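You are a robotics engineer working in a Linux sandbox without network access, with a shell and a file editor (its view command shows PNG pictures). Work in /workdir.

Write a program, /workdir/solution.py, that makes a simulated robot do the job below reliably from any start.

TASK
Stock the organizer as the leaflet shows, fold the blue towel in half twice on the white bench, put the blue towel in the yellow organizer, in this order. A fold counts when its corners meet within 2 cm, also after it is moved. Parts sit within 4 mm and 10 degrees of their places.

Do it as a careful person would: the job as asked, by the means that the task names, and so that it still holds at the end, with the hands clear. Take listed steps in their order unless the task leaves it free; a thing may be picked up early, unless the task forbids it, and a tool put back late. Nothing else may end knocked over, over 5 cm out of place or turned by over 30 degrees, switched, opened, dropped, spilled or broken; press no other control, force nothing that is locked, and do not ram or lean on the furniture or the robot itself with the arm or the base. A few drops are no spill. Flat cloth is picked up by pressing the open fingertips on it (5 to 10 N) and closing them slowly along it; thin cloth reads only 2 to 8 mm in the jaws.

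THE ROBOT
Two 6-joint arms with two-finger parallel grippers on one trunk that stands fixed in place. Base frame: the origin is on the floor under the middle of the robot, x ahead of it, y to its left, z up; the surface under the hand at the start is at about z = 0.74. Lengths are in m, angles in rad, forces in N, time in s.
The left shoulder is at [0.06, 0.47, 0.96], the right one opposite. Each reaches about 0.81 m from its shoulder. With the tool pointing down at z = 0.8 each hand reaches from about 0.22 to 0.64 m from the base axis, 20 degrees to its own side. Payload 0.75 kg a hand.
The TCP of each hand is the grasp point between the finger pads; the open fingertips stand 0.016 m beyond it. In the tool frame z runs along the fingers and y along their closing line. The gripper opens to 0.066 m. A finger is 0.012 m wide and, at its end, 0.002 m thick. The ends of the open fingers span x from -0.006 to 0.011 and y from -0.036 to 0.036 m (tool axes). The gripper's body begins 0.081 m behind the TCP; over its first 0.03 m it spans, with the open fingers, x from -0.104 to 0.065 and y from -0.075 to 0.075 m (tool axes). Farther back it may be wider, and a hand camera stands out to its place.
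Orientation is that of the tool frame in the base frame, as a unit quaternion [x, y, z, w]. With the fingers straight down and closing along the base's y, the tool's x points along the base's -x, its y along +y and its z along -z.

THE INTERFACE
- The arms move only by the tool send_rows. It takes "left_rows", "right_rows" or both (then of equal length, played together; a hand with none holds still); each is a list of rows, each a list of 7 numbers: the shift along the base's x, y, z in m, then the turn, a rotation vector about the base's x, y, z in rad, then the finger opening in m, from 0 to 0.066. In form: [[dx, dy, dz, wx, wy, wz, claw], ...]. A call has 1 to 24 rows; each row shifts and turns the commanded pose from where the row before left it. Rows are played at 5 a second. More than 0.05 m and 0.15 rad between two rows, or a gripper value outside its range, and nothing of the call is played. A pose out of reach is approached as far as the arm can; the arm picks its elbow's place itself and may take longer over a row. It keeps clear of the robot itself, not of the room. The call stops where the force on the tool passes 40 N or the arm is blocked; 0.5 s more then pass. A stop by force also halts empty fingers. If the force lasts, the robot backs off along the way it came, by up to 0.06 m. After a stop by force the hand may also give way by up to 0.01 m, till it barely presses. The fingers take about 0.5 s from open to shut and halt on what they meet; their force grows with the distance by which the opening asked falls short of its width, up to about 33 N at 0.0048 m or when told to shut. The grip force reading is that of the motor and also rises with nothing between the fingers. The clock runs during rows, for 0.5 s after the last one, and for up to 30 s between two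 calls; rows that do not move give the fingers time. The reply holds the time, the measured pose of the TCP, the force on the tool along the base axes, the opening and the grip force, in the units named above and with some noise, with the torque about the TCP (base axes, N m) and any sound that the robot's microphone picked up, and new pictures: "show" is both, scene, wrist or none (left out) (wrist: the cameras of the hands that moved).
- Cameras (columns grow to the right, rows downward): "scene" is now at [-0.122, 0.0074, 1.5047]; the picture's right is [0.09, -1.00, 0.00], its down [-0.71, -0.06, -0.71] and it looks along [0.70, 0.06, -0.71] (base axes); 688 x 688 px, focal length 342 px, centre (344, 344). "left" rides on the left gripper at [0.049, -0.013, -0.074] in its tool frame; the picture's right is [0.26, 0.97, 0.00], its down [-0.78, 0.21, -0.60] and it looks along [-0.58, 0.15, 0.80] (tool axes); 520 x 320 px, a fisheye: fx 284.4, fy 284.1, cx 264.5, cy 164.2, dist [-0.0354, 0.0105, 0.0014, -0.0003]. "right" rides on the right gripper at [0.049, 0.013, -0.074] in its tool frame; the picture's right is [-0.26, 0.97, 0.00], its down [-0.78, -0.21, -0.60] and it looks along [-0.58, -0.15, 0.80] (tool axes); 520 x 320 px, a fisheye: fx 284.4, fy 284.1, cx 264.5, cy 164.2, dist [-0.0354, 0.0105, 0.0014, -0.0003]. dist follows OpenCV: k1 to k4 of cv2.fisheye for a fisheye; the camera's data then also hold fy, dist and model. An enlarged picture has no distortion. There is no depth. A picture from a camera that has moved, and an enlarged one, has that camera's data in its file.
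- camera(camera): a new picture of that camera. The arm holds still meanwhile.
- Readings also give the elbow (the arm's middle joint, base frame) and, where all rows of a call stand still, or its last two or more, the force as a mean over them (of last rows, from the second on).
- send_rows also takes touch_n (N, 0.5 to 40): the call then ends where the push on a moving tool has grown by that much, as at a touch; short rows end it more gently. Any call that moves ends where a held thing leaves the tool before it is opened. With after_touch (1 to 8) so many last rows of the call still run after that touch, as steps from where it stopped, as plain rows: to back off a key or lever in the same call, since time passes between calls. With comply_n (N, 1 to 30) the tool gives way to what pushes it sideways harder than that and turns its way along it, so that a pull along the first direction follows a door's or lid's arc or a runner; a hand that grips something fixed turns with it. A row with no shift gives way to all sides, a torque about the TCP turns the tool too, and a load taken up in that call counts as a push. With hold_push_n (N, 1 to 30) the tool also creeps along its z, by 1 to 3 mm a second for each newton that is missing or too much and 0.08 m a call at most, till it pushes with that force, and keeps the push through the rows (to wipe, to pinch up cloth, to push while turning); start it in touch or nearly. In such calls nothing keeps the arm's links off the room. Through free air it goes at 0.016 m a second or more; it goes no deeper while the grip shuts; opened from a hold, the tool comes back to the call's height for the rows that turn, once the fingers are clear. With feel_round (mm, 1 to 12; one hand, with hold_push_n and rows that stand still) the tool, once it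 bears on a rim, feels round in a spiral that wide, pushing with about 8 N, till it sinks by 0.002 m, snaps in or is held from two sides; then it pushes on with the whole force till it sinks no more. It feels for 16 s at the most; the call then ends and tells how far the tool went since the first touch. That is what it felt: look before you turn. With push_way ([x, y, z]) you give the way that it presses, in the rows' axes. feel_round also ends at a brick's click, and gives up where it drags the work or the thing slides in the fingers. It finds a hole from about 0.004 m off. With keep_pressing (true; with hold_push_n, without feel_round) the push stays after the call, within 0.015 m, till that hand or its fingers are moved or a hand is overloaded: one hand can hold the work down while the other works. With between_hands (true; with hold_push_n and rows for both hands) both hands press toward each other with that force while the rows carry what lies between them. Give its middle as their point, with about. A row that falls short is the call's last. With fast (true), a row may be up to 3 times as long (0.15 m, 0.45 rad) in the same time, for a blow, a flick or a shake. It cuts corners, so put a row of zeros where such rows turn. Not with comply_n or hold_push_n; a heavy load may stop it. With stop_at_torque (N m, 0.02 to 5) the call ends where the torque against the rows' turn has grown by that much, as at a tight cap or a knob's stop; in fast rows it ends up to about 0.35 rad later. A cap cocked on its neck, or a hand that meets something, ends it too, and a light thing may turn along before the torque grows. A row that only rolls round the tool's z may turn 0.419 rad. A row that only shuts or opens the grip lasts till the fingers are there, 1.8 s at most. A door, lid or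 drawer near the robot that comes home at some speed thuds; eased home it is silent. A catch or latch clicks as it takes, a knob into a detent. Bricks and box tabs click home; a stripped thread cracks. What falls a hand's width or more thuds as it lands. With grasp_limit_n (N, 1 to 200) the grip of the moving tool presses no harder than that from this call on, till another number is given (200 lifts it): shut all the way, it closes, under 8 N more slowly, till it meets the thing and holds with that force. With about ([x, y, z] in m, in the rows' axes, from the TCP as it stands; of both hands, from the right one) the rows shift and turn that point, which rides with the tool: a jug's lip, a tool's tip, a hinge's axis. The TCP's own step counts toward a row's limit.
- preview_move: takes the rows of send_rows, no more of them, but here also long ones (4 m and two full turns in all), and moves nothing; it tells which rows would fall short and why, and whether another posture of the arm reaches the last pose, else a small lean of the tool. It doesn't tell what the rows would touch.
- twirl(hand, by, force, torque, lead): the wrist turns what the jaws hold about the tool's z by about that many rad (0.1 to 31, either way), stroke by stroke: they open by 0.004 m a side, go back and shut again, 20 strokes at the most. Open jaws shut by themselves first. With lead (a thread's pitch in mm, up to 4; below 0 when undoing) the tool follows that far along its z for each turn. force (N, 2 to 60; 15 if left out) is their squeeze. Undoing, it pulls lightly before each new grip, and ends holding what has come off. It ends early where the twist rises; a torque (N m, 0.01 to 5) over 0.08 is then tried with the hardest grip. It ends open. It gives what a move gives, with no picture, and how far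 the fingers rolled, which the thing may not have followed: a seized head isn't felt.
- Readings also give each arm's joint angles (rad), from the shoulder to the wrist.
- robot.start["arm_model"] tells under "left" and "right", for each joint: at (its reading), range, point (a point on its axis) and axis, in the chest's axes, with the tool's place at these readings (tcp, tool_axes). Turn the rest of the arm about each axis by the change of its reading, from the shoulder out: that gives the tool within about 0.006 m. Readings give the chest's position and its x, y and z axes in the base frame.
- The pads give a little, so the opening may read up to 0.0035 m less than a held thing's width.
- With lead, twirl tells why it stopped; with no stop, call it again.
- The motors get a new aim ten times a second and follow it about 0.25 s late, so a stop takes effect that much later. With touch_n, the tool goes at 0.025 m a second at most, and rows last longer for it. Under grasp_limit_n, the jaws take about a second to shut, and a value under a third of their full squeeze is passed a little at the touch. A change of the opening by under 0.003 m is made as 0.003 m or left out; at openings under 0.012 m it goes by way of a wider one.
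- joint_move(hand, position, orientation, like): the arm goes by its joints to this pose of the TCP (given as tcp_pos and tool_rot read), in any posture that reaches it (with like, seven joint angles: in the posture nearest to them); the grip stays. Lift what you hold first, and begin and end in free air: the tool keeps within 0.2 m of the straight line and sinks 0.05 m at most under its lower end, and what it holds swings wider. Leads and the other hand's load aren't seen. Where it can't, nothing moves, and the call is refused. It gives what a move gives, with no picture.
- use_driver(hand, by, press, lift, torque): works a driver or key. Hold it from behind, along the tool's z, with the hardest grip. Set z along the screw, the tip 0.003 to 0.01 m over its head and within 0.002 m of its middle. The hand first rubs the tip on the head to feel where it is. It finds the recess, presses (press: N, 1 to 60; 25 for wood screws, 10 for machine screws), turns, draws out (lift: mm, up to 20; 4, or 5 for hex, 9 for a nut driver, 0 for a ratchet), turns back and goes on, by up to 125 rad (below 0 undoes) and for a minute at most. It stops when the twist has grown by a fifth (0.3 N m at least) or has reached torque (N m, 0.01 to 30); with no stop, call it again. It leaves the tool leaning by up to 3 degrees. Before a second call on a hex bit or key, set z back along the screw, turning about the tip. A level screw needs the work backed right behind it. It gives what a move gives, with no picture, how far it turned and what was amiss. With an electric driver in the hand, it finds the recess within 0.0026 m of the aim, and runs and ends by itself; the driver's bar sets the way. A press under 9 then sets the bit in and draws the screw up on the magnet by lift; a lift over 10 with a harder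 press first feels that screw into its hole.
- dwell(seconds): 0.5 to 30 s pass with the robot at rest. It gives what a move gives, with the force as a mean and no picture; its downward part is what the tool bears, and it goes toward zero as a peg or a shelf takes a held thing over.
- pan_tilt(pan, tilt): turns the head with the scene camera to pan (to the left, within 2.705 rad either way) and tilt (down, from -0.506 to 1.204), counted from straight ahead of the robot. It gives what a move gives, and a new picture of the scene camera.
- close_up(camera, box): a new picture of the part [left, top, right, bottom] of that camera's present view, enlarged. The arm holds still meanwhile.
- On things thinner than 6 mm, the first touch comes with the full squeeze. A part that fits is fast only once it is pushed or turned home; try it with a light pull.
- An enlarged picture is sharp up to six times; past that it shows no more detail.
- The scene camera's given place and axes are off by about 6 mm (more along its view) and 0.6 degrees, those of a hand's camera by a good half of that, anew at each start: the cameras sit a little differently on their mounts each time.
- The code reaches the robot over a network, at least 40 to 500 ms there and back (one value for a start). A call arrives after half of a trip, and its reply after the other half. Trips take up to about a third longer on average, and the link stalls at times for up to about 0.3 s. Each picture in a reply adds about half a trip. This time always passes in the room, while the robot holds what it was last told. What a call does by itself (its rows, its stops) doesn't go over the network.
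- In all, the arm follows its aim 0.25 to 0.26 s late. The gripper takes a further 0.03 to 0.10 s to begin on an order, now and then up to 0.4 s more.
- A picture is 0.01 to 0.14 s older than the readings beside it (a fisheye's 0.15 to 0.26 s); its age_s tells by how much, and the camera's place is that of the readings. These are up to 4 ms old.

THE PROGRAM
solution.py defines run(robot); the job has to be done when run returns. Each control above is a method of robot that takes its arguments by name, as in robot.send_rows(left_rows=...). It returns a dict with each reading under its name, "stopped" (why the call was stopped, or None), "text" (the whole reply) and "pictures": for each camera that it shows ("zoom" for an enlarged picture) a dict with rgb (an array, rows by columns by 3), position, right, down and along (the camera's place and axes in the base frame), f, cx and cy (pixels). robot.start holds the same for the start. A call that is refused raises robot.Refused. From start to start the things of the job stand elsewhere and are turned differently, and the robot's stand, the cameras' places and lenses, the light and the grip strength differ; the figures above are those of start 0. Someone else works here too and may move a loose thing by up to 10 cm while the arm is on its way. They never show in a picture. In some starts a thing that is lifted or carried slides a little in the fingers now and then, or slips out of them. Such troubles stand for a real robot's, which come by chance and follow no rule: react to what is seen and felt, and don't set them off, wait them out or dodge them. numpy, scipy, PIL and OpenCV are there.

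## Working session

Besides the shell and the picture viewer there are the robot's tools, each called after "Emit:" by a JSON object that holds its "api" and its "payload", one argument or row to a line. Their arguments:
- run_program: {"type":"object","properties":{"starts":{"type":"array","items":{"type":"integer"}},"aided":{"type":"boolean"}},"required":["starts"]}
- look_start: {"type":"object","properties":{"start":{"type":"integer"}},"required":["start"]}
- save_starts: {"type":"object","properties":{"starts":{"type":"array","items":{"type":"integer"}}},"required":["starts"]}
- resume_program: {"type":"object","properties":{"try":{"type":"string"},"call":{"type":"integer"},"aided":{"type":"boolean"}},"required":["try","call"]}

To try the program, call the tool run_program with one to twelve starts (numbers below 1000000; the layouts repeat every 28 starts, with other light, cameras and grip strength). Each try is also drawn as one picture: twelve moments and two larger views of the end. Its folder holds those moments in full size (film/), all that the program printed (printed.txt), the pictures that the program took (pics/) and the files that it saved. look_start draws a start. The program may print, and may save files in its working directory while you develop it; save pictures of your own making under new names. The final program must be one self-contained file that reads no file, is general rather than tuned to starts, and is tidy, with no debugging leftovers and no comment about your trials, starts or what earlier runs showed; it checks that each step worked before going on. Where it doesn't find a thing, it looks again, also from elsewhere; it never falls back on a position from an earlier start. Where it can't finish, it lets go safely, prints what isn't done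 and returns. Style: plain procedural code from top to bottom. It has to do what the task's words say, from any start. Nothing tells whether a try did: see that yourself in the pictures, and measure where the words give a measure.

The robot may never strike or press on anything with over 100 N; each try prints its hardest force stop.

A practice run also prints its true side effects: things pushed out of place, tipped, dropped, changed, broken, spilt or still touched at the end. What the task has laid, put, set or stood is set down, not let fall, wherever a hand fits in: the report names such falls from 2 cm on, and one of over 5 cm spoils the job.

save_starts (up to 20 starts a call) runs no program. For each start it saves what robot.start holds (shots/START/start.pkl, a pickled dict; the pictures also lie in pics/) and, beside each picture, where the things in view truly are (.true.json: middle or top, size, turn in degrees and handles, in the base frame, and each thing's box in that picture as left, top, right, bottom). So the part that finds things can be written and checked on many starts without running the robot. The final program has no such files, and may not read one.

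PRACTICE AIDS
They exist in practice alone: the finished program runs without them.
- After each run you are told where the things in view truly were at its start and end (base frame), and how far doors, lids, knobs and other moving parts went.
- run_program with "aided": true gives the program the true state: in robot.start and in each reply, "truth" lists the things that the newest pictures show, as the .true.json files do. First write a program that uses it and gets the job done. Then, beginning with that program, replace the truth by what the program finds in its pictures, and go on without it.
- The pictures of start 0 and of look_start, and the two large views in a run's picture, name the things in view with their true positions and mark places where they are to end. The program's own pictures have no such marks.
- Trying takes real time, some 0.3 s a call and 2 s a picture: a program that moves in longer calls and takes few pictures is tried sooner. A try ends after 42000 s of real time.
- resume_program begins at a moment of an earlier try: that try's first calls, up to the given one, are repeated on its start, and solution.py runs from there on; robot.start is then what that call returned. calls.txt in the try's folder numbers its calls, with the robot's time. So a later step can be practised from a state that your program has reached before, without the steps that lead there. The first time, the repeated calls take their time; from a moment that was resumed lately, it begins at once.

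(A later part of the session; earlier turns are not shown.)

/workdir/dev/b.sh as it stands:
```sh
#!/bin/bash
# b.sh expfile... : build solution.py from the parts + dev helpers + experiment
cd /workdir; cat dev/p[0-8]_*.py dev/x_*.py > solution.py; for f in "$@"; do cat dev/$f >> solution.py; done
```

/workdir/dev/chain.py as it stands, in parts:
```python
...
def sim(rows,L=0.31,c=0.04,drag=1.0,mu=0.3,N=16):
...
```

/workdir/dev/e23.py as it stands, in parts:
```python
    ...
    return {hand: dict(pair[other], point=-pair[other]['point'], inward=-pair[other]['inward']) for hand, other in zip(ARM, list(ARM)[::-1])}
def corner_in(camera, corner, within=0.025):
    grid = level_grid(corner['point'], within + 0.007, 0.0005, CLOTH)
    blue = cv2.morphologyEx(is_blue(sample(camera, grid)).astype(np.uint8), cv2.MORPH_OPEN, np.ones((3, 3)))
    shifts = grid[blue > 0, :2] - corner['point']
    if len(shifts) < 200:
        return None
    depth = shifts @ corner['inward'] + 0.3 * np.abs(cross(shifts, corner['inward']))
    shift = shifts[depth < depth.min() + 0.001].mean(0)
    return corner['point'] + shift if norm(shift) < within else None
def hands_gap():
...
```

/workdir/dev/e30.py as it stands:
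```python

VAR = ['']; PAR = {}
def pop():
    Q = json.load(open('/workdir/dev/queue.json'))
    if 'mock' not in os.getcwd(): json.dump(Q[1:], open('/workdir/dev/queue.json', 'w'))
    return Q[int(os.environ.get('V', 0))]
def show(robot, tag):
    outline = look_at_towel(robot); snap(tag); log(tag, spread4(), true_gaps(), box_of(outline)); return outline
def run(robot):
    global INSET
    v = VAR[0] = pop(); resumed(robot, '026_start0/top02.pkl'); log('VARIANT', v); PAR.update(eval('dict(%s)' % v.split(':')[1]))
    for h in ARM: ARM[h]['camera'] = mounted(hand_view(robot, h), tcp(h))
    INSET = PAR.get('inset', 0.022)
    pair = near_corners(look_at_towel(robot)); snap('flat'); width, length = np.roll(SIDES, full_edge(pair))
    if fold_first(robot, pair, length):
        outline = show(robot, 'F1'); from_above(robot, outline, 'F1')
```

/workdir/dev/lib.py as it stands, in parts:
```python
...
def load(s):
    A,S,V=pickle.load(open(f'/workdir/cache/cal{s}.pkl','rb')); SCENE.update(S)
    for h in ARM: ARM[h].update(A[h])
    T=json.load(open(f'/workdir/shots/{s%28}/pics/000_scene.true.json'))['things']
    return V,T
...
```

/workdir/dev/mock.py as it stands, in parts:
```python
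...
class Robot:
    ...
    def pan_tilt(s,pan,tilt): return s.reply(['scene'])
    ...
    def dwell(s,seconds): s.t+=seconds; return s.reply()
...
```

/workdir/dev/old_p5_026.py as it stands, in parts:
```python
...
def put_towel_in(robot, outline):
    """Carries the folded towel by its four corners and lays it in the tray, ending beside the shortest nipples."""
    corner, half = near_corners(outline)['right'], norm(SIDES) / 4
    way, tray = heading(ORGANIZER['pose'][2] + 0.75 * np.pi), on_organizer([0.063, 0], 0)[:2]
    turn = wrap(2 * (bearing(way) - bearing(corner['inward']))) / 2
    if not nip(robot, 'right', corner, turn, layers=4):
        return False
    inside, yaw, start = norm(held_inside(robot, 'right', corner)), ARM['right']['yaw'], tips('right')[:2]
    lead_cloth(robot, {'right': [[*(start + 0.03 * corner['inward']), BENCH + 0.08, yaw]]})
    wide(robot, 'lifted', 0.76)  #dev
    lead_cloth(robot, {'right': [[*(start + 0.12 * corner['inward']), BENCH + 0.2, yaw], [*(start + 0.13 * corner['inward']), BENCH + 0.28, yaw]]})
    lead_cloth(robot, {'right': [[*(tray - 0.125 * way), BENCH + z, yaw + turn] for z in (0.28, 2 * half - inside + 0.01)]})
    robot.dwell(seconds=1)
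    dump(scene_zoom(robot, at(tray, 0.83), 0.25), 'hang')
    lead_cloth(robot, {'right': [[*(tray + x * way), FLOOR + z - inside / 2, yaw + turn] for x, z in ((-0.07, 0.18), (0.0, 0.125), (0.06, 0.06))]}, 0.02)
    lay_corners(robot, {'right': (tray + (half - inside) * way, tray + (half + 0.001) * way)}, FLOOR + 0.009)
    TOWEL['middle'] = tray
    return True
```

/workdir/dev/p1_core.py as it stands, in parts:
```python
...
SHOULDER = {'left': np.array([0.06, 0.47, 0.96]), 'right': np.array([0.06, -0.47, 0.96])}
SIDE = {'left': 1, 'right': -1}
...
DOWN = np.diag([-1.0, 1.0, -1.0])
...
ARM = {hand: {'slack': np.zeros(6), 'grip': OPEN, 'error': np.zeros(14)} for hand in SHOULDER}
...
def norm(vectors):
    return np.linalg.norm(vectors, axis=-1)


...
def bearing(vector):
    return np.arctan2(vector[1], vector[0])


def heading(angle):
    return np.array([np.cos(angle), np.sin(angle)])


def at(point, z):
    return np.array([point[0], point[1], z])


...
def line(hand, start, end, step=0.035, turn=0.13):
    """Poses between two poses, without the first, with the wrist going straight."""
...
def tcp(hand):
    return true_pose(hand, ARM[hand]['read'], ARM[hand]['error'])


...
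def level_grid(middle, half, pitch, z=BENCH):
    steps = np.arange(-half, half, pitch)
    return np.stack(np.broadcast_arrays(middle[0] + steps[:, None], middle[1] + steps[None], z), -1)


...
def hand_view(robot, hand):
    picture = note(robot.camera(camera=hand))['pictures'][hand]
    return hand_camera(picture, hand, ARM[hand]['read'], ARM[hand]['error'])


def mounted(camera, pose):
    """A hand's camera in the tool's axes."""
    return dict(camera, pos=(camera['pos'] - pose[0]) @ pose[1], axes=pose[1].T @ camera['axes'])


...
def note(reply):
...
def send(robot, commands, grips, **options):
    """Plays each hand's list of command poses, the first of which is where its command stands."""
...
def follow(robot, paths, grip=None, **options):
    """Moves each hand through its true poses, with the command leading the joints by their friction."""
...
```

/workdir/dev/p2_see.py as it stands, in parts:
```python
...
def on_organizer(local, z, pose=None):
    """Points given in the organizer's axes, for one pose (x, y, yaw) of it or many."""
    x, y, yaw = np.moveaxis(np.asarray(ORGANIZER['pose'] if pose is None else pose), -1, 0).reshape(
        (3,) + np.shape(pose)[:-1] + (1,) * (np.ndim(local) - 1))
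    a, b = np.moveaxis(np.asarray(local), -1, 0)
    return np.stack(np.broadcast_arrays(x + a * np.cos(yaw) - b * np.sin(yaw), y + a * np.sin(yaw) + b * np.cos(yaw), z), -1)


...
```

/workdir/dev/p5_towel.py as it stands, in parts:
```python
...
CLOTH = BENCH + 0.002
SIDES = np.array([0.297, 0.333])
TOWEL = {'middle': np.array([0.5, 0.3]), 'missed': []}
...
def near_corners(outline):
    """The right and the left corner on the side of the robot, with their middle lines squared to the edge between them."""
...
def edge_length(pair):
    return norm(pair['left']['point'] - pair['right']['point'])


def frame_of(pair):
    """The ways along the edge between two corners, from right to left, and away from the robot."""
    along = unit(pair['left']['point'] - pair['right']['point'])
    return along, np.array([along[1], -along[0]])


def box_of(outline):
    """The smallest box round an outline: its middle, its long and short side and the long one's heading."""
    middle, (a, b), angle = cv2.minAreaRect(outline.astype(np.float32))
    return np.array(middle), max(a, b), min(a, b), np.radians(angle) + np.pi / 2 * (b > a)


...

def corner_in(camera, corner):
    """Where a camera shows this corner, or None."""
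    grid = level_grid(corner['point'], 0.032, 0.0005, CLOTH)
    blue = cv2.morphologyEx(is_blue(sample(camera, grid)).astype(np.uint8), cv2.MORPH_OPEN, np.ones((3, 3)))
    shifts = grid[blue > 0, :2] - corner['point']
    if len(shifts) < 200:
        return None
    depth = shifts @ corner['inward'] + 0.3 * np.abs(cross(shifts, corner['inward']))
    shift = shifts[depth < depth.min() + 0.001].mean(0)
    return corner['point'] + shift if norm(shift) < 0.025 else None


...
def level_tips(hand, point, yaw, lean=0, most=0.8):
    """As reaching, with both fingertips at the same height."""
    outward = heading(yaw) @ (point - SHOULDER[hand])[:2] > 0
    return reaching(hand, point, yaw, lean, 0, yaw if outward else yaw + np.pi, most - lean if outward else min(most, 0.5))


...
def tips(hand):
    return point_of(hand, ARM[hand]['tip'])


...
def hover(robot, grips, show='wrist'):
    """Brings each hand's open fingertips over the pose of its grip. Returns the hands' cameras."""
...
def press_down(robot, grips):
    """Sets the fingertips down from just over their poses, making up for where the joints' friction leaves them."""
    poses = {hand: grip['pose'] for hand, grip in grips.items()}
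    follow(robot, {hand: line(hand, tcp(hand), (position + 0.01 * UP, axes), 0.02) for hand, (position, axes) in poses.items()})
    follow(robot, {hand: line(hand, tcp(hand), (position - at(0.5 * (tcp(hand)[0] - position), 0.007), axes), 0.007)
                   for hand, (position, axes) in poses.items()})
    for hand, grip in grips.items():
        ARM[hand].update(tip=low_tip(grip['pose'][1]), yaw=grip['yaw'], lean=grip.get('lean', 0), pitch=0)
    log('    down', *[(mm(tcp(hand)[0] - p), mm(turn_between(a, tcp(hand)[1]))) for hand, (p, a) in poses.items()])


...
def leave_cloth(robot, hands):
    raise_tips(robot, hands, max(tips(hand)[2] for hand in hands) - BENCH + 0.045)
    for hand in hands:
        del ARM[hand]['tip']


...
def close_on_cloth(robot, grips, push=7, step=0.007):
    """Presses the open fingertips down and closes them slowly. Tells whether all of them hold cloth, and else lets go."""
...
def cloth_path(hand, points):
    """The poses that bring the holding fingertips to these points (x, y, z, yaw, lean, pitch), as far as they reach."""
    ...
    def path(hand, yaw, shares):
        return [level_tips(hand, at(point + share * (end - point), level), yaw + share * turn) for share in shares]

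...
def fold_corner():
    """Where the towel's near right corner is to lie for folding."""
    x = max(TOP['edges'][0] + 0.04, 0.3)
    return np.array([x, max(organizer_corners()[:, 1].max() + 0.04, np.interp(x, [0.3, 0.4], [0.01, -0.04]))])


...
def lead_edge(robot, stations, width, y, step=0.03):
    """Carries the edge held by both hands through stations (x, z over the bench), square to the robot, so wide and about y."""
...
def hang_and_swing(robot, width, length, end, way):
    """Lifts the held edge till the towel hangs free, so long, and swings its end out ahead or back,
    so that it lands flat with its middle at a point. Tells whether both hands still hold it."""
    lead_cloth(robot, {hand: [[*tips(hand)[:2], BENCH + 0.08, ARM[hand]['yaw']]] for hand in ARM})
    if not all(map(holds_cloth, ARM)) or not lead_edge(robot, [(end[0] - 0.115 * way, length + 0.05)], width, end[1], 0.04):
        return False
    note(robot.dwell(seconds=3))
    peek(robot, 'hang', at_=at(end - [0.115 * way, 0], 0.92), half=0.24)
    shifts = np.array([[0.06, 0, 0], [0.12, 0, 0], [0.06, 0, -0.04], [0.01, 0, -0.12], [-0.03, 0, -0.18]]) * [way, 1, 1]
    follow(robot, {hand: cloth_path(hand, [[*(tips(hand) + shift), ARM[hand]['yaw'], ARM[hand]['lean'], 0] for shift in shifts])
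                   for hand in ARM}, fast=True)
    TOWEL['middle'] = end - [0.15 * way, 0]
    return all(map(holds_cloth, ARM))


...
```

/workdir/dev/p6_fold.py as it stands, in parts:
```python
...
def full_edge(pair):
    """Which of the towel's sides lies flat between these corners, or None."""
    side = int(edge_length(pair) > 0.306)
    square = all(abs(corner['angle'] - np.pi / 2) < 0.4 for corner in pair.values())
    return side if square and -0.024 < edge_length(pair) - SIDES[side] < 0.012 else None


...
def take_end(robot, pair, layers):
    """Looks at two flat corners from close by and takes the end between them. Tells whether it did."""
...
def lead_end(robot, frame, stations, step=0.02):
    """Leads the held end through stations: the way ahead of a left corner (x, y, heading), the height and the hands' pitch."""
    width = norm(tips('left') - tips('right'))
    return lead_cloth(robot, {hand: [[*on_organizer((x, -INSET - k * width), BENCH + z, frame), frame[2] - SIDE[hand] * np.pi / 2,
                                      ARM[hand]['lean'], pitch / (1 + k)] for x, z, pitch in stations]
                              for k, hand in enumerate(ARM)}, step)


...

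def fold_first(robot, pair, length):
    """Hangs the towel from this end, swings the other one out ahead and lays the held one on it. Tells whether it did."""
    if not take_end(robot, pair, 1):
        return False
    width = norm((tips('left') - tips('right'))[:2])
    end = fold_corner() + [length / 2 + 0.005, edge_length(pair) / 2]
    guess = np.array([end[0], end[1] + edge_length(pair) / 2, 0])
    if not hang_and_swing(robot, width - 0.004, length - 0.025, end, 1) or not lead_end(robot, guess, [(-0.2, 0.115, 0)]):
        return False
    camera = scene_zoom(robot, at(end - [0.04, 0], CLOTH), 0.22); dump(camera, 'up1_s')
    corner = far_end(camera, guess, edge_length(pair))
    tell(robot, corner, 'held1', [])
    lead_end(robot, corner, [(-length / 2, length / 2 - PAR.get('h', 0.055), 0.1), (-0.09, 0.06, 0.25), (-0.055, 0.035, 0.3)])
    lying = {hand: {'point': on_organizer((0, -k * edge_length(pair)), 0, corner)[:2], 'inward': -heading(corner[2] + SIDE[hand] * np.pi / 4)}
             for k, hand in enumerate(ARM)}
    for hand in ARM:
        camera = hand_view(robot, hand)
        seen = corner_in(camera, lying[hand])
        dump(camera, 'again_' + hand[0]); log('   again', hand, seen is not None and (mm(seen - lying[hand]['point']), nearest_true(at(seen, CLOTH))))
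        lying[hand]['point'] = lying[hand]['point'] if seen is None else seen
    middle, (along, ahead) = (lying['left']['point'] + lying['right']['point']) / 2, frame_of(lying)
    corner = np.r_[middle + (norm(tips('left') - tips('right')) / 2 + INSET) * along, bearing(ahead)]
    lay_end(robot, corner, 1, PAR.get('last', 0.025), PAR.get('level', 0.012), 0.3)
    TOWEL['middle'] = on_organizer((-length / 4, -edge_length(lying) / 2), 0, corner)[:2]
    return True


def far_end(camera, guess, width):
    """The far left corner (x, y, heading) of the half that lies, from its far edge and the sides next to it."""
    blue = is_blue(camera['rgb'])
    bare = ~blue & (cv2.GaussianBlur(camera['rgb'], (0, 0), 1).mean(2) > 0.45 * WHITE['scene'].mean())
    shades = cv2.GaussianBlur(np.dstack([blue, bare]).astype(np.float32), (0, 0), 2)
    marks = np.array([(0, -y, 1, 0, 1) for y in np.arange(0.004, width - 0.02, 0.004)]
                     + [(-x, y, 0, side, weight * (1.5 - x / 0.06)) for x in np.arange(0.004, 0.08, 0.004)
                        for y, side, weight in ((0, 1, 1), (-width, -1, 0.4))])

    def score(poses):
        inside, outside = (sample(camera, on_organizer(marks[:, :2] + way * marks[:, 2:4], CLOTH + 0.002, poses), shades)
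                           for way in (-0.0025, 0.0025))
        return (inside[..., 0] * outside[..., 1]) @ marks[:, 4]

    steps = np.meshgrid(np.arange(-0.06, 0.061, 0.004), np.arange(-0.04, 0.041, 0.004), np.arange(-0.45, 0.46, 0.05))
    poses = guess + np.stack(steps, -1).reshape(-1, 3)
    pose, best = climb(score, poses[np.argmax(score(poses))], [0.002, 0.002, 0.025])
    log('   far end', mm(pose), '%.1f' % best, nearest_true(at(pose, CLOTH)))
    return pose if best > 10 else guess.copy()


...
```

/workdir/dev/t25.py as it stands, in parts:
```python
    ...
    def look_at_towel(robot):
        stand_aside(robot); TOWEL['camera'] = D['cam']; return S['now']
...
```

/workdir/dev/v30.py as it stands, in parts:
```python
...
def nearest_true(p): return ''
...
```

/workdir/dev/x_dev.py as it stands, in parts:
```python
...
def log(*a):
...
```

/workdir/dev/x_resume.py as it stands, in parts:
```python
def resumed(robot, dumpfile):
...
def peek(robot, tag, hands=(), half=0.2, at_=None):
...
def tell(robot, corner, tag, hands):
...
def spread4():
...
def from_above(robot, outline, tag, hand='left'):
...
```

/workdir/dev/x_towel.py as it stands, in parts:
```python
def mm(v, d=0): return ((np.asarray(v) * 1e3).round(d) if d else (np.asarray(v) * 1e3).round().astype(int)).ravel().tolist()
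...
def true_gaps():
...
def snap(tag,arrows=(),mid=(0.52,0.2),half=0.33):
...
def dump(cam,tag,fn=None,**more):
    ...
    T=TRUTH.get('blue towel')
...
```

```bash
cd /workdir; python3 - <<'E'
s=open('dev/p5_towel.py').read()
s=s.replace('''def corner_in(camera, corner):
    """Where a camera shows this corner, or None."""
    grid = level_grid(corner['point'], 0.032, 0.0005, CLOTH)''','''def corner_in(camera, corner, within=0.025):
    """Where a camera shows this corner, or None."""
    grid = level_grid(corner['point'], within + 0.007, 0.0005, CLOTH)''').replace("return corner['point'] + shift if norm(shift) < 0.025 else None","return corner['point'] + shift if norm(shift) < within else None")
s=s.replace('''    follow(robot, {hand: line(hand, tcp(hand), (position - at(0.5 * (tcp(hand)[0] - position), 0.007), axes), 0.007)
''','''    depths = {hand: np.interp(norm(tcp(hand)[0] - SHOULDER[hand]), [0.35, 0.55], [0.004, 0.007]) for hand in grips}
    follow(robot, {hand: line(hand, tcp(hand), (position - at(0.5 * (tcp(hand)[0] - position), depths[hand]), axes), 0.007)
''')
open('dev/p5_towel.py','w').write(s)
s=open('dev/p6_fold.py').read()
a=s.index('def fold_first'); b=s.index('def far_end')
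s=s[:a]+'''def aim_at_end(robot, frame, breadth, within):
    """The frame of the far end as the hands' cameras show its corners, or None."""
    lying = {}
    for k, hand in enumerate(ARM):
        corner = {'point': on_organizer((0, -k * breadth), 0, frame)[:2], 'inward': -heading(frame[2] + SIDE[hand] * np.pi / 4)}
        camera = hand_view(robot, hand)
        lying[hand] = {'point': corner_in(camera, corner, within)}
        seen = lying[hand]['point']; dump(camera, 'again_' + hand[0]); log('   again', hand, seen is not None and (mm(seen - corner['point']), nearest_true(at(seen, CLOTH))))  #dev
        if lying[hand]['point'] is None:
            return None
    middle, (along, ahead) = (lying['left']['point'] + lying['right']['point']) / 2, frame_of(lying)
    return np.r_[middle + breadth / 2 * along, bearing(ahead)]


def drop_end(robot, frame):
    h, d, pitch = PAR.get('h', 0.03), PAR.get('d', 0.042), PAR.get('pitch', 0.3)
    lead_end(robot, frame, [(-d - 0.045, h + 0.05, pitch / 2), (-d, h, pitch)], 0.013)
    tell(robot, frame, 'low', list(ARM))
    shift = at(PAR.get('sx', 0.02) * heading(frame[2]), PAR.get('sz', 0.0))
    send(robot, {hand: [(share * shift, DOWN) for share in (0, 0.2, 0.6, 1, 1)] for hand in ARM},
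         {hand: [0.012, 0.035, 0.05, 0.05] for hand in ARM})
    tell(robot, frame, 'open', ['left'])
    lead_end(robot, frame, [(0, (h + 0.014) / 2, 0), (0.022, 0.014, 0)], 0.013)
    leave_cloth(robot, list(ARM))


def fold_first(robot, pair, length):
    """Hangs the towel from this end, swings the other one out ahead and lays the held one on it. Tells whether it did."""
    if not take_end(robot, pair, 1):
        return False
    width, breadth = norm((tips('left') - tips('right'))[:2]), edge_length(pair)
    end = fold_corner() + [length / 2 + 0.01, breadth / 2]
    frame = np.array([end[0], end[1] + breadth / 2, 0])
    if not hang_and_swing(robot, width - 0.004, length - 0.025, end, 1) or not lead_end(robot, frame, [(-0.19, 0.135, 0), (-0.135, 0.1, 0)]):
        return False
    frame = aim_at_end(robot, frame, breadth, 0.055)
    if frame is None:
        return False
    drop_end(robot, frame)
    TOWEL['middle'] = on_organizer((-length / 4, -breadth / 2), 0, frame)[:2]
    return True


'''+s[b:]
s=s.replace("hang_and_swing(robot, width - 0.004, length - 0.025, end, 1)","hang_and_swing(robot, width - 0.004, length - 0.025, end, 1)")
open('dev/p6_fold.py','w').write(s)
s=open('dev/p5_towel.py').read()
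s=s.replace("0.115 * way","0.125 * way")
open('dev/p5_towel.py','w').write(s)
E
echo '["all:","all:h=0.04,d=0.05,inset=0.04"]' > dev/queue.json; dev/b.sh e30.py
cat >> dev/x_resume.py <<'E'
def look_away(robot): robot.pan_tilt(pan=0.0, tilt=-0.5)
E
sed -i 's/from_above(robot, outline, .F1.)$/from_above(robot, outline, "F1")\n    look_away(robot)/' dev/e30.py; dev/b.sh e30.py; tail -4 dev/e30.py
```

```text
    pair = near_corners(look_at_towel(robot)); snap('flat'); width, length = np.roll(SIDES, full_edge(pair))
    if fold_first(robot, pair, length):
        outline = show(robot, 'F1'); from_above(robot, outline, "F1")
    look_away(robot)
```

Emit:
{"api": "resume_program", "payload": {
  "try": "026_start0",
  "call": 61,
  "aided": true
}}

```text
start 0: the program ran to its end; ended at 194 s after 32 calls; force stops 0; side effects: none; picture: runs/059_start0/film.png
truly, at the start (base frame, m): yellow organizer middle [0.462, 0.026, 0.755], turned -81.0 degrees; brass pipe nipple middle [0.318, -0.196, 0.759], turned -177.0 degrees; brass pipe nipple middle [0.632, -0.241, 0.765], turned 127.0 degrees; brass pipe nipple middle [0.553, -0.187, 0.772], turned 106.0 degrees; brass pipe nipple middle [0.576, -0.286, 0.778], turned -31.0 degrees; brass pipe nipple middle [0.661, -0.173, 0.784], turned -54.0 degrees; brass pipe nipple middle [0.438, -0.279, 0.791], turned -87.0 degrees; black pipe nipple middle [0.552, -0.35, 0.759], turned -84.0 degrees; black pipe nipple middle [0.343, -0.355, 0.765], turned -179.0 degrees; black pipe nipple middle [0.451, -0.177, 0.772], turned -65.0 degrees; black pipe nipple middle [0.296, -0.277, 0.778], turned 66.0 degrees; black pipe nipple middle [0.35, -0.257, 0.784], turned 119.0 degrees; black pipe nipple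 middle [0.504, -0.215, 0.791], turned 176.0 degrees; blue towel middle [0.475, 0.37, 0.755], its own corners [[0.439, 0.372, 0.741], [0.402, 0.289, 0.764], [0.508, 0.244, 0.741], [0.585, 0.468, 0.741]], 36% lying open; white bench top [0.595, 0.215, 0.74], turned -90.0 degrees; yellow organizer top [0.516, 0.034, 0.744], turned -81.0 degrees
truly, at the end (base frame, m): yellow organizer middle [0.509, -0.238, 0.755], turned -81.0 degrees; brass pipe nipple middle [0.318, -0.196, 0.759], turned -177.0 degrees; brass pipe nipple middle [0.654, -0.355, 0.765], turned 128.0 degrees; brass pipe nipple middle [0.58, -0.367, 0.772], turned 111.0 degrees; brass pipe nipple middle [0.601, -0.364, 0.778], turned -8.0 degrees; brass pipe nipple middle [0.694, -0.348, 0.784], turned -63.0 degrees; brass pipe nipple middle [0.456, -0.387, 0.791], turned -92.0 degrees; black pipe nipple middle [0.485, -0.386, 0.772], turned -69.0 degrees; black pipe nipple middle [0.296, -0.277, 0.778], turned 66.0 degrees; black pipe nipple middle [0.374, -0.403, 0.784], turned 113.0 degrees; black pipe nipple middle [0.532, -0.378, 0.791], turned 171.0 degrees; blue towel middle [0.381, 0.142, 0.742], its own corners [[0.427, 0.285, 0.748], [0.394, -0.006, 0.747], [0.449, -0.01, 0.748], [0.478, 0.279, 0.741]], 51% lying open; white bench top [0.595, 0.215, 0.74], turned -90.0 degrees; yellow organizer top [0.564, -0.229, 0.744], turned -81.0 degrees; hose cap middle [0.31, -0.68, 0.748], turned -90.0 degrees; hose cap middle [0.4, -0.675, 0.748], turned -90.0 degrees
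```

Emit:
{"api": "resume_program", "payload": {
  "try": "026_start0",
  "call": 61,
  "aided": true
}}

```text
start 0: the program ran to its end; ended at 192 s after 32 calls; force stops 0; side effects: none; picture: runs/060_start0/film.png
truly, at the start (base frame, m): yellow organizer middle [0.462, 0.026, 0.755], turned -81.0 degrees; brass pipe nipple middle [0.318, -0.196, 0.759], turned -177.0 degrees; brass pipe nipple middle [0.632, -0.241, 0.765], turned 127.0 degrees; brass pipe nipple middle [0.553, -0.187, 0.772], turned 106.0 degrees; brass pipe nipple middle [0.576, -0.286, 0.778], turned -31.0 degrees; brass pipe nipple middle [0.661, -0.173, 0.784], turned -54.0 degrees; brass pipe nipple middle [0.438, -0.279, 0.791], turned -87.0 degrees; black pipe nipple middle [0.552, -0.35, 0.759], turned -84.0 degrees; black pipe nipple middle [0.343, -0.355, 0.765], turned -179.0 degrees; black pipe nipple middle [0.451, -0.177, 0.772], turned -65.0 degrees; black pipe nipple middle [0.296, -0.277, 0.778], turned 66.0 degrees; black pipe nipple middle [0.35, -0.257, 0.784], turned 119.0 degrees; black pipe nipple middle [0.504, -0.215, 0.791], turned 176.0 degrees; blue towel middle [0.475, 0.37, 0.755], its own corners [[0.439, 0.372, 0.741], [0.402, 0.289, 0.764], [0.508, 0.244, 0.741], [0.585, 0.468, 0.741]], 36% lying open; white bench top [0.595, 0.215, 0.74], turned -90.0 degrees; yellow organizer top [0.516, 0.034, 0.744], turned -81.0 degrees
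truly, at the end (base frame, m): yellow organizer middle [0.509, -0.238, 0.755], turned -81.0 degrees; brass pipe nipple middle [0.318, -0.196, 0.759], turned -177.0 degrees; brass pipe nipple middle [0.654, -0.355, 0.765], turned 128.0 degrees; brass pipe nipple middle [0.58, -0.367, 0.772], turned 111.0 degrees; brass pipe nipple middle [0.601, -0.364, 0.778], turned -8.0 degrees; brass pipe nipple middle [0.694, -0.348, 0.784], turned -63.0 degrees; brass pipe nipple middle [0.456, -0.387, 0.791], turned -92.0 degrees; black pipe nipple middle [0.557, -0.373, 0.759], turned -83.0 degrees; black pipe nipple middle [0.341, -0.359, 0.765], turned 176.0 degrees; black pipe nipple middle [0.485, -0.386, 0.772], turned -69.0 degrees; black pipe nipple middle [0.296, -0.277, 0.778], turned 66.0 degrees; black pipe nipple middle [0.374, -0.403, 0.784], turned 113.0 degrees; black pipe nipple middle [0.532, -0.378, 0.791], turned 171.0 degrees; blue towel middle [0.359, 0.131, 0.743], its own corners [[0.393, 0.282, 0.749], [0.392, -0.003, 0.774], [0.429, -0.023, 0.748], [0.454, 0.266, 0.741]], 52% lying open; white bench top [0.595, 0.215, 0.74], turned -90.0 degrees; yellow organizer top [0.564, -0.229, 0.744], turned -81.0 degrees
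```

```bash
cd /workdir; for r in 059 060; do tail -n +5 runs/${r}_start0/log.txt | cut -c1-200; done; python3 dev/mm.py 059 3 400 0:again_l 0:again_r 0:low_l 0:low_s 0:open_l 0:F1_above
```

```text
154     down ([1, 0, -2], [-4, -4, -4]) ([-1, 1, -3], [11, -2, 4])
158     closed ('left', 0.0025, 'c0[-1,15,0]') ('right', 0.0022, 'c1[-18,-16,1]')
166    hang [356, 287, 1103, 345, 21, 1094, 358, -2, 813, 355, 276, 800] [] 
170    again left ([10, -27], 'c3[0,2,-1]')
170    again right ([-15, -20], 'c2[-3,-4,6]')
174       low [-43,-24,27] [-42,-259,27] | [-45,-8,27] [-53,-279,22] [-3,-292,8] [-1,-1,1]
177       open [-23,-24,27] [-21,-257,29] | [-51,0,8] [-58,-292,7] [-3,-292,9] [0,-1,1]
188 TOP 1 F1 0.51 [437, 281, 748, 404, -10, 747, 459, -14, 748, 488, 275, 741]
188 F1 MAX 297 2-1[55,-4,1] 0-3[-51,6,7] (array([0.3915, 0.1408]), 0.2992123067378998, 0.16949579119682312, np.float64(1.46801255662967))
154     down ([0, 0, -3], [-3, -2, 3]) ([0, 1, -4], [8, -3, -3])
158     closed ('left', 0.0025, 'c0[-9,35,3]') ('right', 0.008, 'c1[-12,-21,49]')
166    hang [350, 280, 1107, 339, 16, 1135, 352, -5, 816, 348, 258, 801] [] 
170    again left ([-14, -29], 'c3[0,1,0]')
170    again right ([-34, 6], 'c2[-5,-43,6]')
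174       low [-50,-41,39] [-50,-236,35] | [-62,-8,45] [-53,-267,72] [-1,-306,8] [0,-16,2]
176       open [-30,-43,38] [-28,-234,35] | [-62,-5,9] [-40,-289,34] [-1,-306,8] [0,-16,1]
186 TOP 1 F1 0.52 [403, 278, 749, 402, -7, 774, 439, -27, 748, 464, 262, 741]
186 F1 MAX 307 1-2[-37,20,26] 0-3[-61,16,8] (array([0.3694, 0.1314]), 0.3064737617969513, 0.17021068930625916, np.float64(1.4810438033175912))
```

View /workdir/view/a.png

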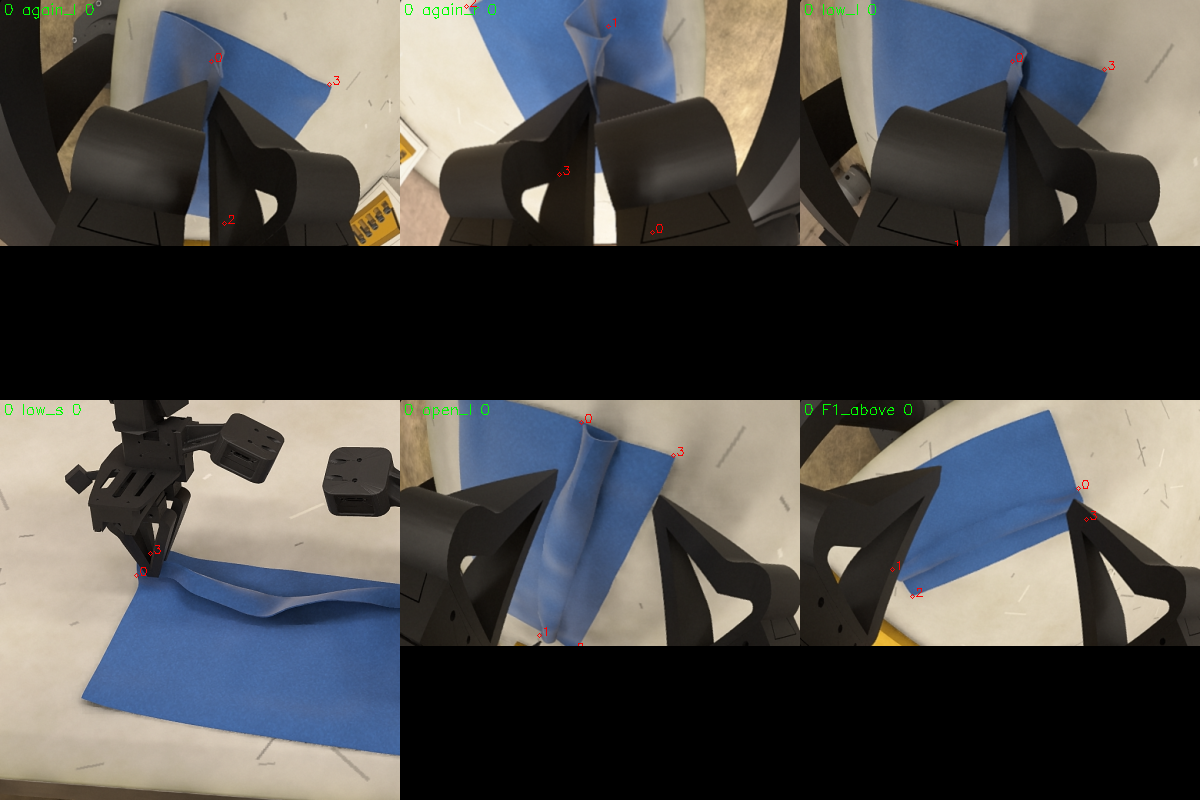

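```bash
cd /workdir
cat > /tmp/c2.py <<'E'
import sys; sys.path.insert(0,'/workdir/dev')
from chain import *
for name,c,rows in [
    ('a',.04,[(.09,0),(.02,0),(-.08,-.07),(-.05,-.07),(-.04,-.03)]),
    ('b',.04,[(.07,0),(.07,0),(-.08,-.08),(-.06,-.07),(-.04,-.02)]),
    ('c',.03,[(.1,0),(-.06,-.06),(-.06,-.08),(-.04,-.02)]),
    ('d',.04,[(.12,0),(-.04,-.07),(-.06,-.08),(-.04,-.02)]),
    ('e',.04,[(-.05,0),(.1,0),(.03,-.02),(-.08,-.09),(-.05,-.05)]),
    ('f',.04,[(-.06,0),(.06,0),(.08,-.01),(-.08,-.1),(-.05,-.05)]),
    ('g',.05,[(-.06,0),(.12,0),(-.02,-.06),(-.07,-.1),(-.04,-.02)]),
    ]:
    for drag in (0.5,2): print(name,drag,sim(np.array(rows),L=0.148,N=8,c=c,drag=drag))
E
python3 /tmp/c2.py
```

```text
a 0.5 t 0.83 ang  54 xtouch 0.112 v [-0.82 -0.63] | tip 0.019 lying 0.111 span 0.077 hand [-0.06   0.018] far 0.096
a 2 t 0.83 ang  49 xtouch 0.116 v [-0.6 -0.5] | tip 0.064 lying 0.130 span 0.129 hand [-0.06   0.018] far 0.096
b 0.5 t 0.85 ang  68 xtouch 0.150 v [-0.69 -0.74] | tip 0.088 lying 0.130 span 0.130 hand [-0.04   0.018] far 0.112
b 2 t 0.84 ang  62 xtouch 0.154 v [-0.48 -0.51] | tip 0.102 lying 0.111 span 0.111 hand [-0.04   0.018] far 0.112
c 0.5 t 0.67 ang  61 xtouch 0.129 v [-0.33 -0.54] | tip 0.081 lying 0.111 span 0.111 hand [-0.06   0.018] far 0.070
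c 2 t 0.64 ang  57 xtouch 0.125 v [-0.1  -0.28] | tip 0.082 lying 0.111 span 0.111 hand [-0.06   0.018] far 0.070
d 0.5 t 0.68 ang  57 xtouch 0.168 v [-0.3  -0.56] | tip 0.118 lying 0.130 span 0.129 hand [-0.02   0.018] far 0.093
d 2 t 0.64 ang  56 xtouch 0.160 v [ 0.01 -0.27] | tip 0.122 lying 0.111 span 0.111 hand [-0.02   0.018] far 0.093
e 0.5 t 1.03 ang  80 xtouch 0.113 v [-0.74 -0.67] | tip 0.042 lying 0.111 span 0.111 hand [-0.05   0.028] far 0.062
e 2 t 0.99 ang  58 xtouch 0.123 v [-0.32 -0.3 ] | tip 0.065 lying 0.111 span 0.111 hand [-0.05   0.028] far 0.062
f 0.5 t 1.06 ang  87 xtouch 0.106 v [-0.65 -0.86] | tip 0.058 lying 0.111 span 0.111 hand [-0.05   0.028] far 0.050
f 2 t 1.02 ang  73 xtouch 0.114 v [-0.34 -0.38] | tip 0.071 lying 0.111 span 0.111 hand [-0.05   0.028] far 0.050
g 0.5 t 0.91 ang  42 xtouch 0.119 v [-0.24 -0.39] | tip 0.058 lying 0.130 span 0.129 hand [-0.07   0.018] far 0.041
g 2 t 0.86 ang  46 xtouch 0.103 v [ 0.2  -0.24] | tip 0.073 lying 0.111 span 0.111 hand [-0.07   0.018] far 0.041
```

```bash
cd /workdir; cat > dev/e31.py <<'E'

VAR = ['']; PAR = {}
def pop():
    Q = json.load(open('/workdir/dev/queue.json'))
    if 'mock' not in os.getcwd(): json.dump(Q[1:], open('/workdir/dev/queue.json', 'w'))
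    return Q[int(os.environ.get('V', 0))]
def show(robot, tag):
    outline = look_at_towel(robot); snap(tag); log(tag, spread4(), true_gaps(), box_of(outline)); return outline
def ridge_grips(pair, back, inset, opening):
    along, ahead = frame_of(pair); grips = {}
    leans = {'left': np.interp(edge_length(pair), [0.14, 0.17, 0.2], [0.33, 0.15, 0]), 'right': np.interp(edge_length(pair), [0.2, 0.27], [0.72, 0])}
    for hand, corner in pair.items():
        yaw = bearing(ahead) - SIDE[hand] * np.pi / 2
        pose = level_tips(hand, at(corner['point'] - SIDE[hand] * inset * along + back * ahead, CLOTH + 0.001), yaw, leans[hand], 0.95)
        grips[hand] = pose and {'pose': pose, 'yaw': yaw, 'lean': leans[hand], 'opening': opening, 'drift': (0, 0)}
    return grips
def swing(robot, shifts):
    follow(robot, {hand: cloth_path(hand, [[*(tips(hand) + shift), ARM[hand]['yaw'], ARM[hand]['lean'], 0] for shift in shifts]) for hand in ARM}, fast=True)
def fold_middle(robot, pair, length, layers, way=1):
    inset, opening = PAR.get('inset', 0.016), PAR.get('op', 0.044) + 0.008 * (layers - 1)
    for hand, camera in hover(robot, ridge_grips(pair, 0.04, inset, opening)).items():
        seen = corner_in(camera, pair[hand]); log('   over', hand, seen is not None and (mm(seen - pair[hand]['point']), nearest_true(at(seen, CLOTH))))
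        if seen is not None: pair[hand]['point'] = seen
    grips = ridge_grips(pair, length / 2, inset, opening)
    for hand, camera in hover(robot, grips).items(): dump(camera, 'mid_' + hand[0])
    if not close_on_cloth(robot, grips, PAR.get('push', 8) + 4 * (layers - 1), 0.006): return False
    peek(robot, 'closed', list(ARM))
    width = norm((tips('left') - tips('right'))[:2]) + PAR.get('dw', 0); y = fold_corner()[1] + 0.14; x = fold_corner()[0] + 0.04 if way > 0 else fold_corner()[0] + 0.16
    if layers == 2: y = fold_corner()[1] + 0.08
    lead_edge(robot, [((tips('left')[0] + x) / 2, length / 2 - 0.04), (x, length / 2 + 0.022)], width, y, 0.03)
    note(robot.dwell(seconds=2)); peek(robot, 'hang', at_=np.array([x, y, 0.85]), half=0.22); log('tips', mm(tips('left')), mm(tips('right')))
    swing(robot, np.array([[0.12, 0, 0], [0.08, 0, -0.07], [0.02, 0, -0.14], [-0.01, 0, -0.16]]) * [way, 1, length / 0.333])
    peek(robot, 'landed', list(ARM), at_=np.array([x + 0.05 * way, y, 0.76]), half=0.22); log('tips', mm(tips('left')), mm(tips('right')))
    lead_edge(robot, [(x - 0.025 * way, 0.012), (x - 0.035 * way, 0.008)], width, y, 0.015)
    peek(robot, 'low', at_=np.array([x + 0.05 * way, y, 0.76]), half=0.22)
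    shift = at([-0.012 * way, 0], 0.004)
    send(robot, {hand: [(share * shift, DOWN) for share in (0, 0.2, 0.6, 1, 1)] for hand in ARM}, {hand: [0.012, 0.035, 0.05, 0.05] for hand in ARM})
    leave_cloth(robot, list(ARM)); TOWEL['middle'] = np.array([x + 0.05 * way, y])
    return True
def run(robot):
    v = VAR[0] = pop(); resumed(robot, '026_start0/top02.pkl'); log('VARIANT', v); PAR.update(eval('dict(%s)' % v.split(':')[1]))
    for h in ARM: ARM[h]['camera'] = mounted(hand_view(robot, h), tcp(h))
    pair = near_corners(look_at_towel(robot)); snap('flat'); width, length = np.roll(SIDES, full_edge(pair))
    if fold_middle(robot, pair, length, 1, PAR.get('way', 1)):
        outline = show(robot, 'F1'); from_above(robot, outline, "F1")
E
echo '["all:","all:way=-1,op=0.06"]' > dev/queue.json; dev/b.sh e31.py t25.py; V=0 python3 dev/mock.py 0 2>&1 | tail -3; grep -E "PATHGAP|REACH|STOP|POSE" /tmp/mock/999_start0/log.txt | head; dev/b.sh e31.py
```

```text
mock ok: calls 28 sim s 36 pics 16
24       PATHGAP [39, 36] [305, 275, 764] [305, 31, 764]
27       PATHGAP [37, 37, 37, 37, 37] [297, 272, 821] [291, 27, 821]
29       PATHGAP [35, 37, 77, 142, 210, 281, 355, 432, 511, 592, 670, 735, 803] [300, 600, 930] [270, -470, 970]
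```

Emit:
{"api": "resume_program", "payload": {
  "try": "026_start0",
  "call": 61,
  "aided": true
}}

```text
start 0: the program ran to its end; ended at 191 s after 29 calls; force stops 0; side effects: none; picture: runs/061_start0/film.png
truly, at the start (base frame, m): yellow organizer middle [0.462, 0.026, 0.755], turned -81.0 degrees; brass pipe nipple middle [0.318, -0.196, 0.759], turned -177.0 degrees; brass pipe nipple middle [0.632, -0.241, 0.765], turned 127.0 degrees; brass pipe nipple middle [0.553, -0.187, 0.772], turned 106.0 degrees; brass pipe nipple middle [0.576, -0.286, 0.778], turned -31.0 degrees; brass pipe nipple middle [0.661, -0.173, 0.784], turned -54.0 degrees; brass pipe nipple middle [0.438, -0.279, 0.791], turned -87.0 degrees; black pipe nipple middle [0.552, -0.35, 0.759], turned -84.0 degrees; black pipe nipple middle [0.343, -0.355, 0.765], turned -179.0 degrees; black pipe nipple middle [0.451, -0.177, 0.772], turned -65.0 degrees; black pipe nipple middle [0.296, -0.277, 0.778], turned 66.0 degrees; black pipe nipple middle [0.35, -0.257, 0.784], turned 119.0 degrees; black pipe nipple middle [0.504, -0.215, 0.791], turned 176.0 degrees; blue towel middle [0.475, 0.37, 0.755], its own corners [[0.439, 0.372, 0.741], [0.402, 0.289, 0.764], [0.508, 0.244, 0.741], [0.585, 0.468, 0.741]], 36% lying open; white bench top [0.595, 0.215, 0.74], turned -90.0 degrees; yellow organizer top [0.516, 0.034, 0.744], turned -81.0 degrees
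truly, at the end (base frame, m): yellow organizer middle [0.509, -0.238, 0.755], turned -81.0 degrees; brass pipe nipple middle [0.318, -0.196, 0.759], turned -177.0 degrees; brass pipe nipple middle [0.654, -0.355, 0.765], turned 128.0 degrees; brass pipe nipple middle [0.58, -0.367, 0.772], turned 111.0 degrees; brass pipe nipple middle [0.601, -0.364, 0.778], turned -8.0 degrees; brass pipe nipple middle [0.694, -0.348, 0.784], turned -63.0 degrees; brass pipe nipple middle [0.456, -0.387, 0.791], turned -92.0 degrees; black pipe nipple middle [0.557, -0.373, 0.759], turned -83.0 degrees; black pipe nipple middle [0.341, -0.359, 0.765], turned 176.0 degrees; black pipe nipple middle [0.485, -0.386, 0.772], turned -69.0 degrees; black pipe nipple middle [0.296, -0.277, 0.778], turned 66.0 degrees; black pipe nipple middle [0.374, -0.403, 0.784], turned 113.0 degrees; black pipe nipple middle [0.532, -0.378, 0.791], turned 171.0 degrees; blue towel middle [0.36, 0.148, 0.743], its own corners [[0.436, 0.3, 0.741], [0.414, 0.008, 0.741], [0.435, -0.001, 0.752], [0.442, 0.293, 0.742]], 51% lying open; white bench top [0.595, 0.215, 0.74], turned -90.0 degrees; yellow organizer top [0.564, -0.229, 0.744], turned -81.0 degrees
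```

Emit:
{"api": "resume_program", "payload": {
  "try": "026_start0",
  "call": 61,
  "aided": true
}}

```text
start 0: the program ran to its end; ended at 189 s after 29 calls; force stops 0; side effects: none; picture: runs/062_start0/film.png
truly, at the start (base frame, m): yellow organizer middle [0.462, 0.026, 0.755], turned -81.0 degrees; brass pipe nipple middle [0.318, -0.196, 0.759], turned -177.0 degrees; brass pipe nipple middle [0.632, -0.241, 0.765], turned 127.0 degrees; brass pipe nipple middle [0.553, -0.187, 0.772], turned 106.0 degrees; brass pipe nipple middle [0.576, -0.286, 0.778], turned -31.0 degrees; brass pipe nipple middle [0.661, -0.173, 0.784], turned -54.0 degrees; brass pipe nipple middle [0.438, -0.279, 0.791], turned -87.0 degrees; black pipe nipple middle [0.552, -0.35, 0.759], turned -84.0 degrees; black pipe nipple middle [0.343, -0.355, 0.765], turned -179.0 degrees; black pipe nipple middle [0.451, -0.177, 0.772], turned -65.0 degrees; black pipe nipple middle [0.296, -0.277, 0.778], turned 66.0 degrees; black pipe nipple middle [0.35, -0.257, 0.784], turned 119.0 degrees; black pipe nipple middle [0.504, -0.215, 0.791], turned 176.0 degrees; blue towel middle [0.475, 0.37, 0.755], its own corners [[0.439, 0.372, 0.741], [0.402, 0.289, 0.764], [0.508, 0.244, 0.741], [0.585, 0.468, 0.741]], 36% lying open; white bench top [0.595, 0.215, 0.74], turned -90.0 degrees; yellow organizer top [0.516, 0.034, 0.744], turned -81.0 degrees
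truly, at the end (base frame, m): yellow organizer middle [0.509, -0.238, 0.755], turned -81.0 degrees; brass pipe nipple middle [0.318, -0.196, 0.759], turned -177.0 degrees; brass pipe nipple middle [0.654, -0.355, 0.765], turned 128.0 degrees; brass pipe nipple middle [0.58, -0.367, 0.772], turned 111.0 degrees; brass pipe nipple middle [0.601, -0.364, 0.778], turned -8.0 degrees; brass pipe nipple middle [0.694, -0.348, 0.784], turned -63.0 degrees; brass pipe nipple middle [0.456, -0.387, 0.791], turned -92.0 degrees; black pipe nipple middle [0.557, -0.373, 0.759], turned -83.0 degrees; black pipe nipple middle [0.341, -0.359, 0.765], turned 176.0 degrees; black pipe nipple middle [0.485, -0.386, 0.772], turned -69.0 degrees; black pipe nipple middle [0.296, -0.277, 0.778], turned 66.0 degrees; black pipe nipple middle [0.374, -0.403, 0.784], turned 113.0 degrees; black pipe nipple middle [0.532, -0.378, 0.791], turned 171.0 degrees; blue towel middle [0.421, 0.145, 0.743], its own corners [[0.336, 0.298, 0.745], [0.335, 0.003, 0.741], [0.363, -0.012, 0.741], [0.346, 0.281, 0.741]], 53% lying open; white bench top [0.595, 0.215, 0.74], turned -90.0 degrees; yellow organizer top [0.564, -0.229, 0.744], turned -81.0 degrees
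```

```bash
cd /workdir; for r in 061 062; do tail -n +3 runs/${r}_start0/log.txt | cut -c1-200; done; python3 dev/mm.py 061 4 300 0:closed_s 0:hang_s 0:landed_s 0:1; cp view/a.png /tmp/a1.png;  python3 dev/mm.py 062 4 300 0:closed_s 0:hang_s 0:landed_s 0:1; python3 -c "
import cv2,numpy as np
cv2.imwrite('/workdir/view/a.png',np.vstack([cv2.imread('/tmp/a1.png'),cv2.imread('/workdir/view/a.png')]))"
```

```text
151    over left ([3, 4], 'c0[-5,-3,-1]')
151    over right ([3, 1], 'c1[-4,-4,-1]')
156     down ([1, -2, -2], [-6, -8, 4]) ([1, 3, -1], [8, -7, -4])
168     closed ('left', 0.0018, 'c3[81,2,-6]') ('right', 0.002, 'c2[141,-37,0]')
168    closed [337, 315, 741, 306, 20, 741, 596, -10, 742, 563, 280, 741] [0.0018, 0.002] 
174    hang [346, 297, 783, 326, 2, 776, 334, -5, 779, 352, 285, 784] [] 3-0[6,-12,1] 2-1[8,-7,3]
174 tips [343, 276, 933] [338, 22, 923]
176    landed [457, 294, 741, 423, 5, 741, 463, -10, 744, 472, 283, 741] [0.0018, 0.002] 3-0[15,-11,0] 2-1[40,-15,3]
176 tips [333, 271, 779] [328, 22, 766]
179    low [448, 295, 741, 422, 5, 741, 447, -6, 749, 453, 289, 742] [] 3-0[5,-6,1] 2-1[25,-11,8]
187 TOP 1 F1 0.51 [445, 296, 741, 423, 4, 741, 444, -5, 752, 451, 289, 742]
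187 F1 MAX 301 3-0[6,-7,1] 2-1[21,-9,11] (array([0.3736, 0.1461]), 0.3005698621273041, 0.16167259216308594, np.float64(1.5510874699897106))
151    over left ([3, 5], 'c0[-5,-4,-1]')
151    over right ([3, 1], 'c1[-4,-4,-1]')
157     down ([2, -2, -2], [-3, -6, -5]) ([2, 3, -1], [9, -12, -1])
165     closed ('left', 0.002, 'c3[77,-3,-3]') ('right', 0.0025, 'c2[123,-46,0]')
165    closed [346, 315, 741, 307, 22, 741, 578, -18, 742, 563, 274, 741] [0.002, 0.0025] 
172    hang [462, 295, 780, 454, 0, 780, 462, -16, 802, 466, 274, 780] [] 3-0[4,-21,0] 2-1[8,-16,22]
172 tips [460, 276, 930] [459, 22, 920]
174    landed [320, 292, 743, 317, -4, 741, 347, -19, 741, 332, 275, 741] [0.002, 0.0025] 2-1[30,-15,0] 0-3[-12,17,2]
174 tips [464, 274, 769] [465, 20, 762]
176    low [346, 294, 744, 348, -4, 741, 375, -17, 741, 355, 277, 741] [] 2-1[27,-13,0] 0-3[-9,17,3]
186 TOP 1 F1 0.53 [344, 295, 745, 343, 0, 741, 371, -15, 741, 354, 278, 741]
186 F1 MAX 311 2-1[28,-15,0] 0-3[-10,17,4] (array([0.431, 0.141]), 0.30799993872642517, 0.18199998140335083, np.float64(1.5707963267948966))
```

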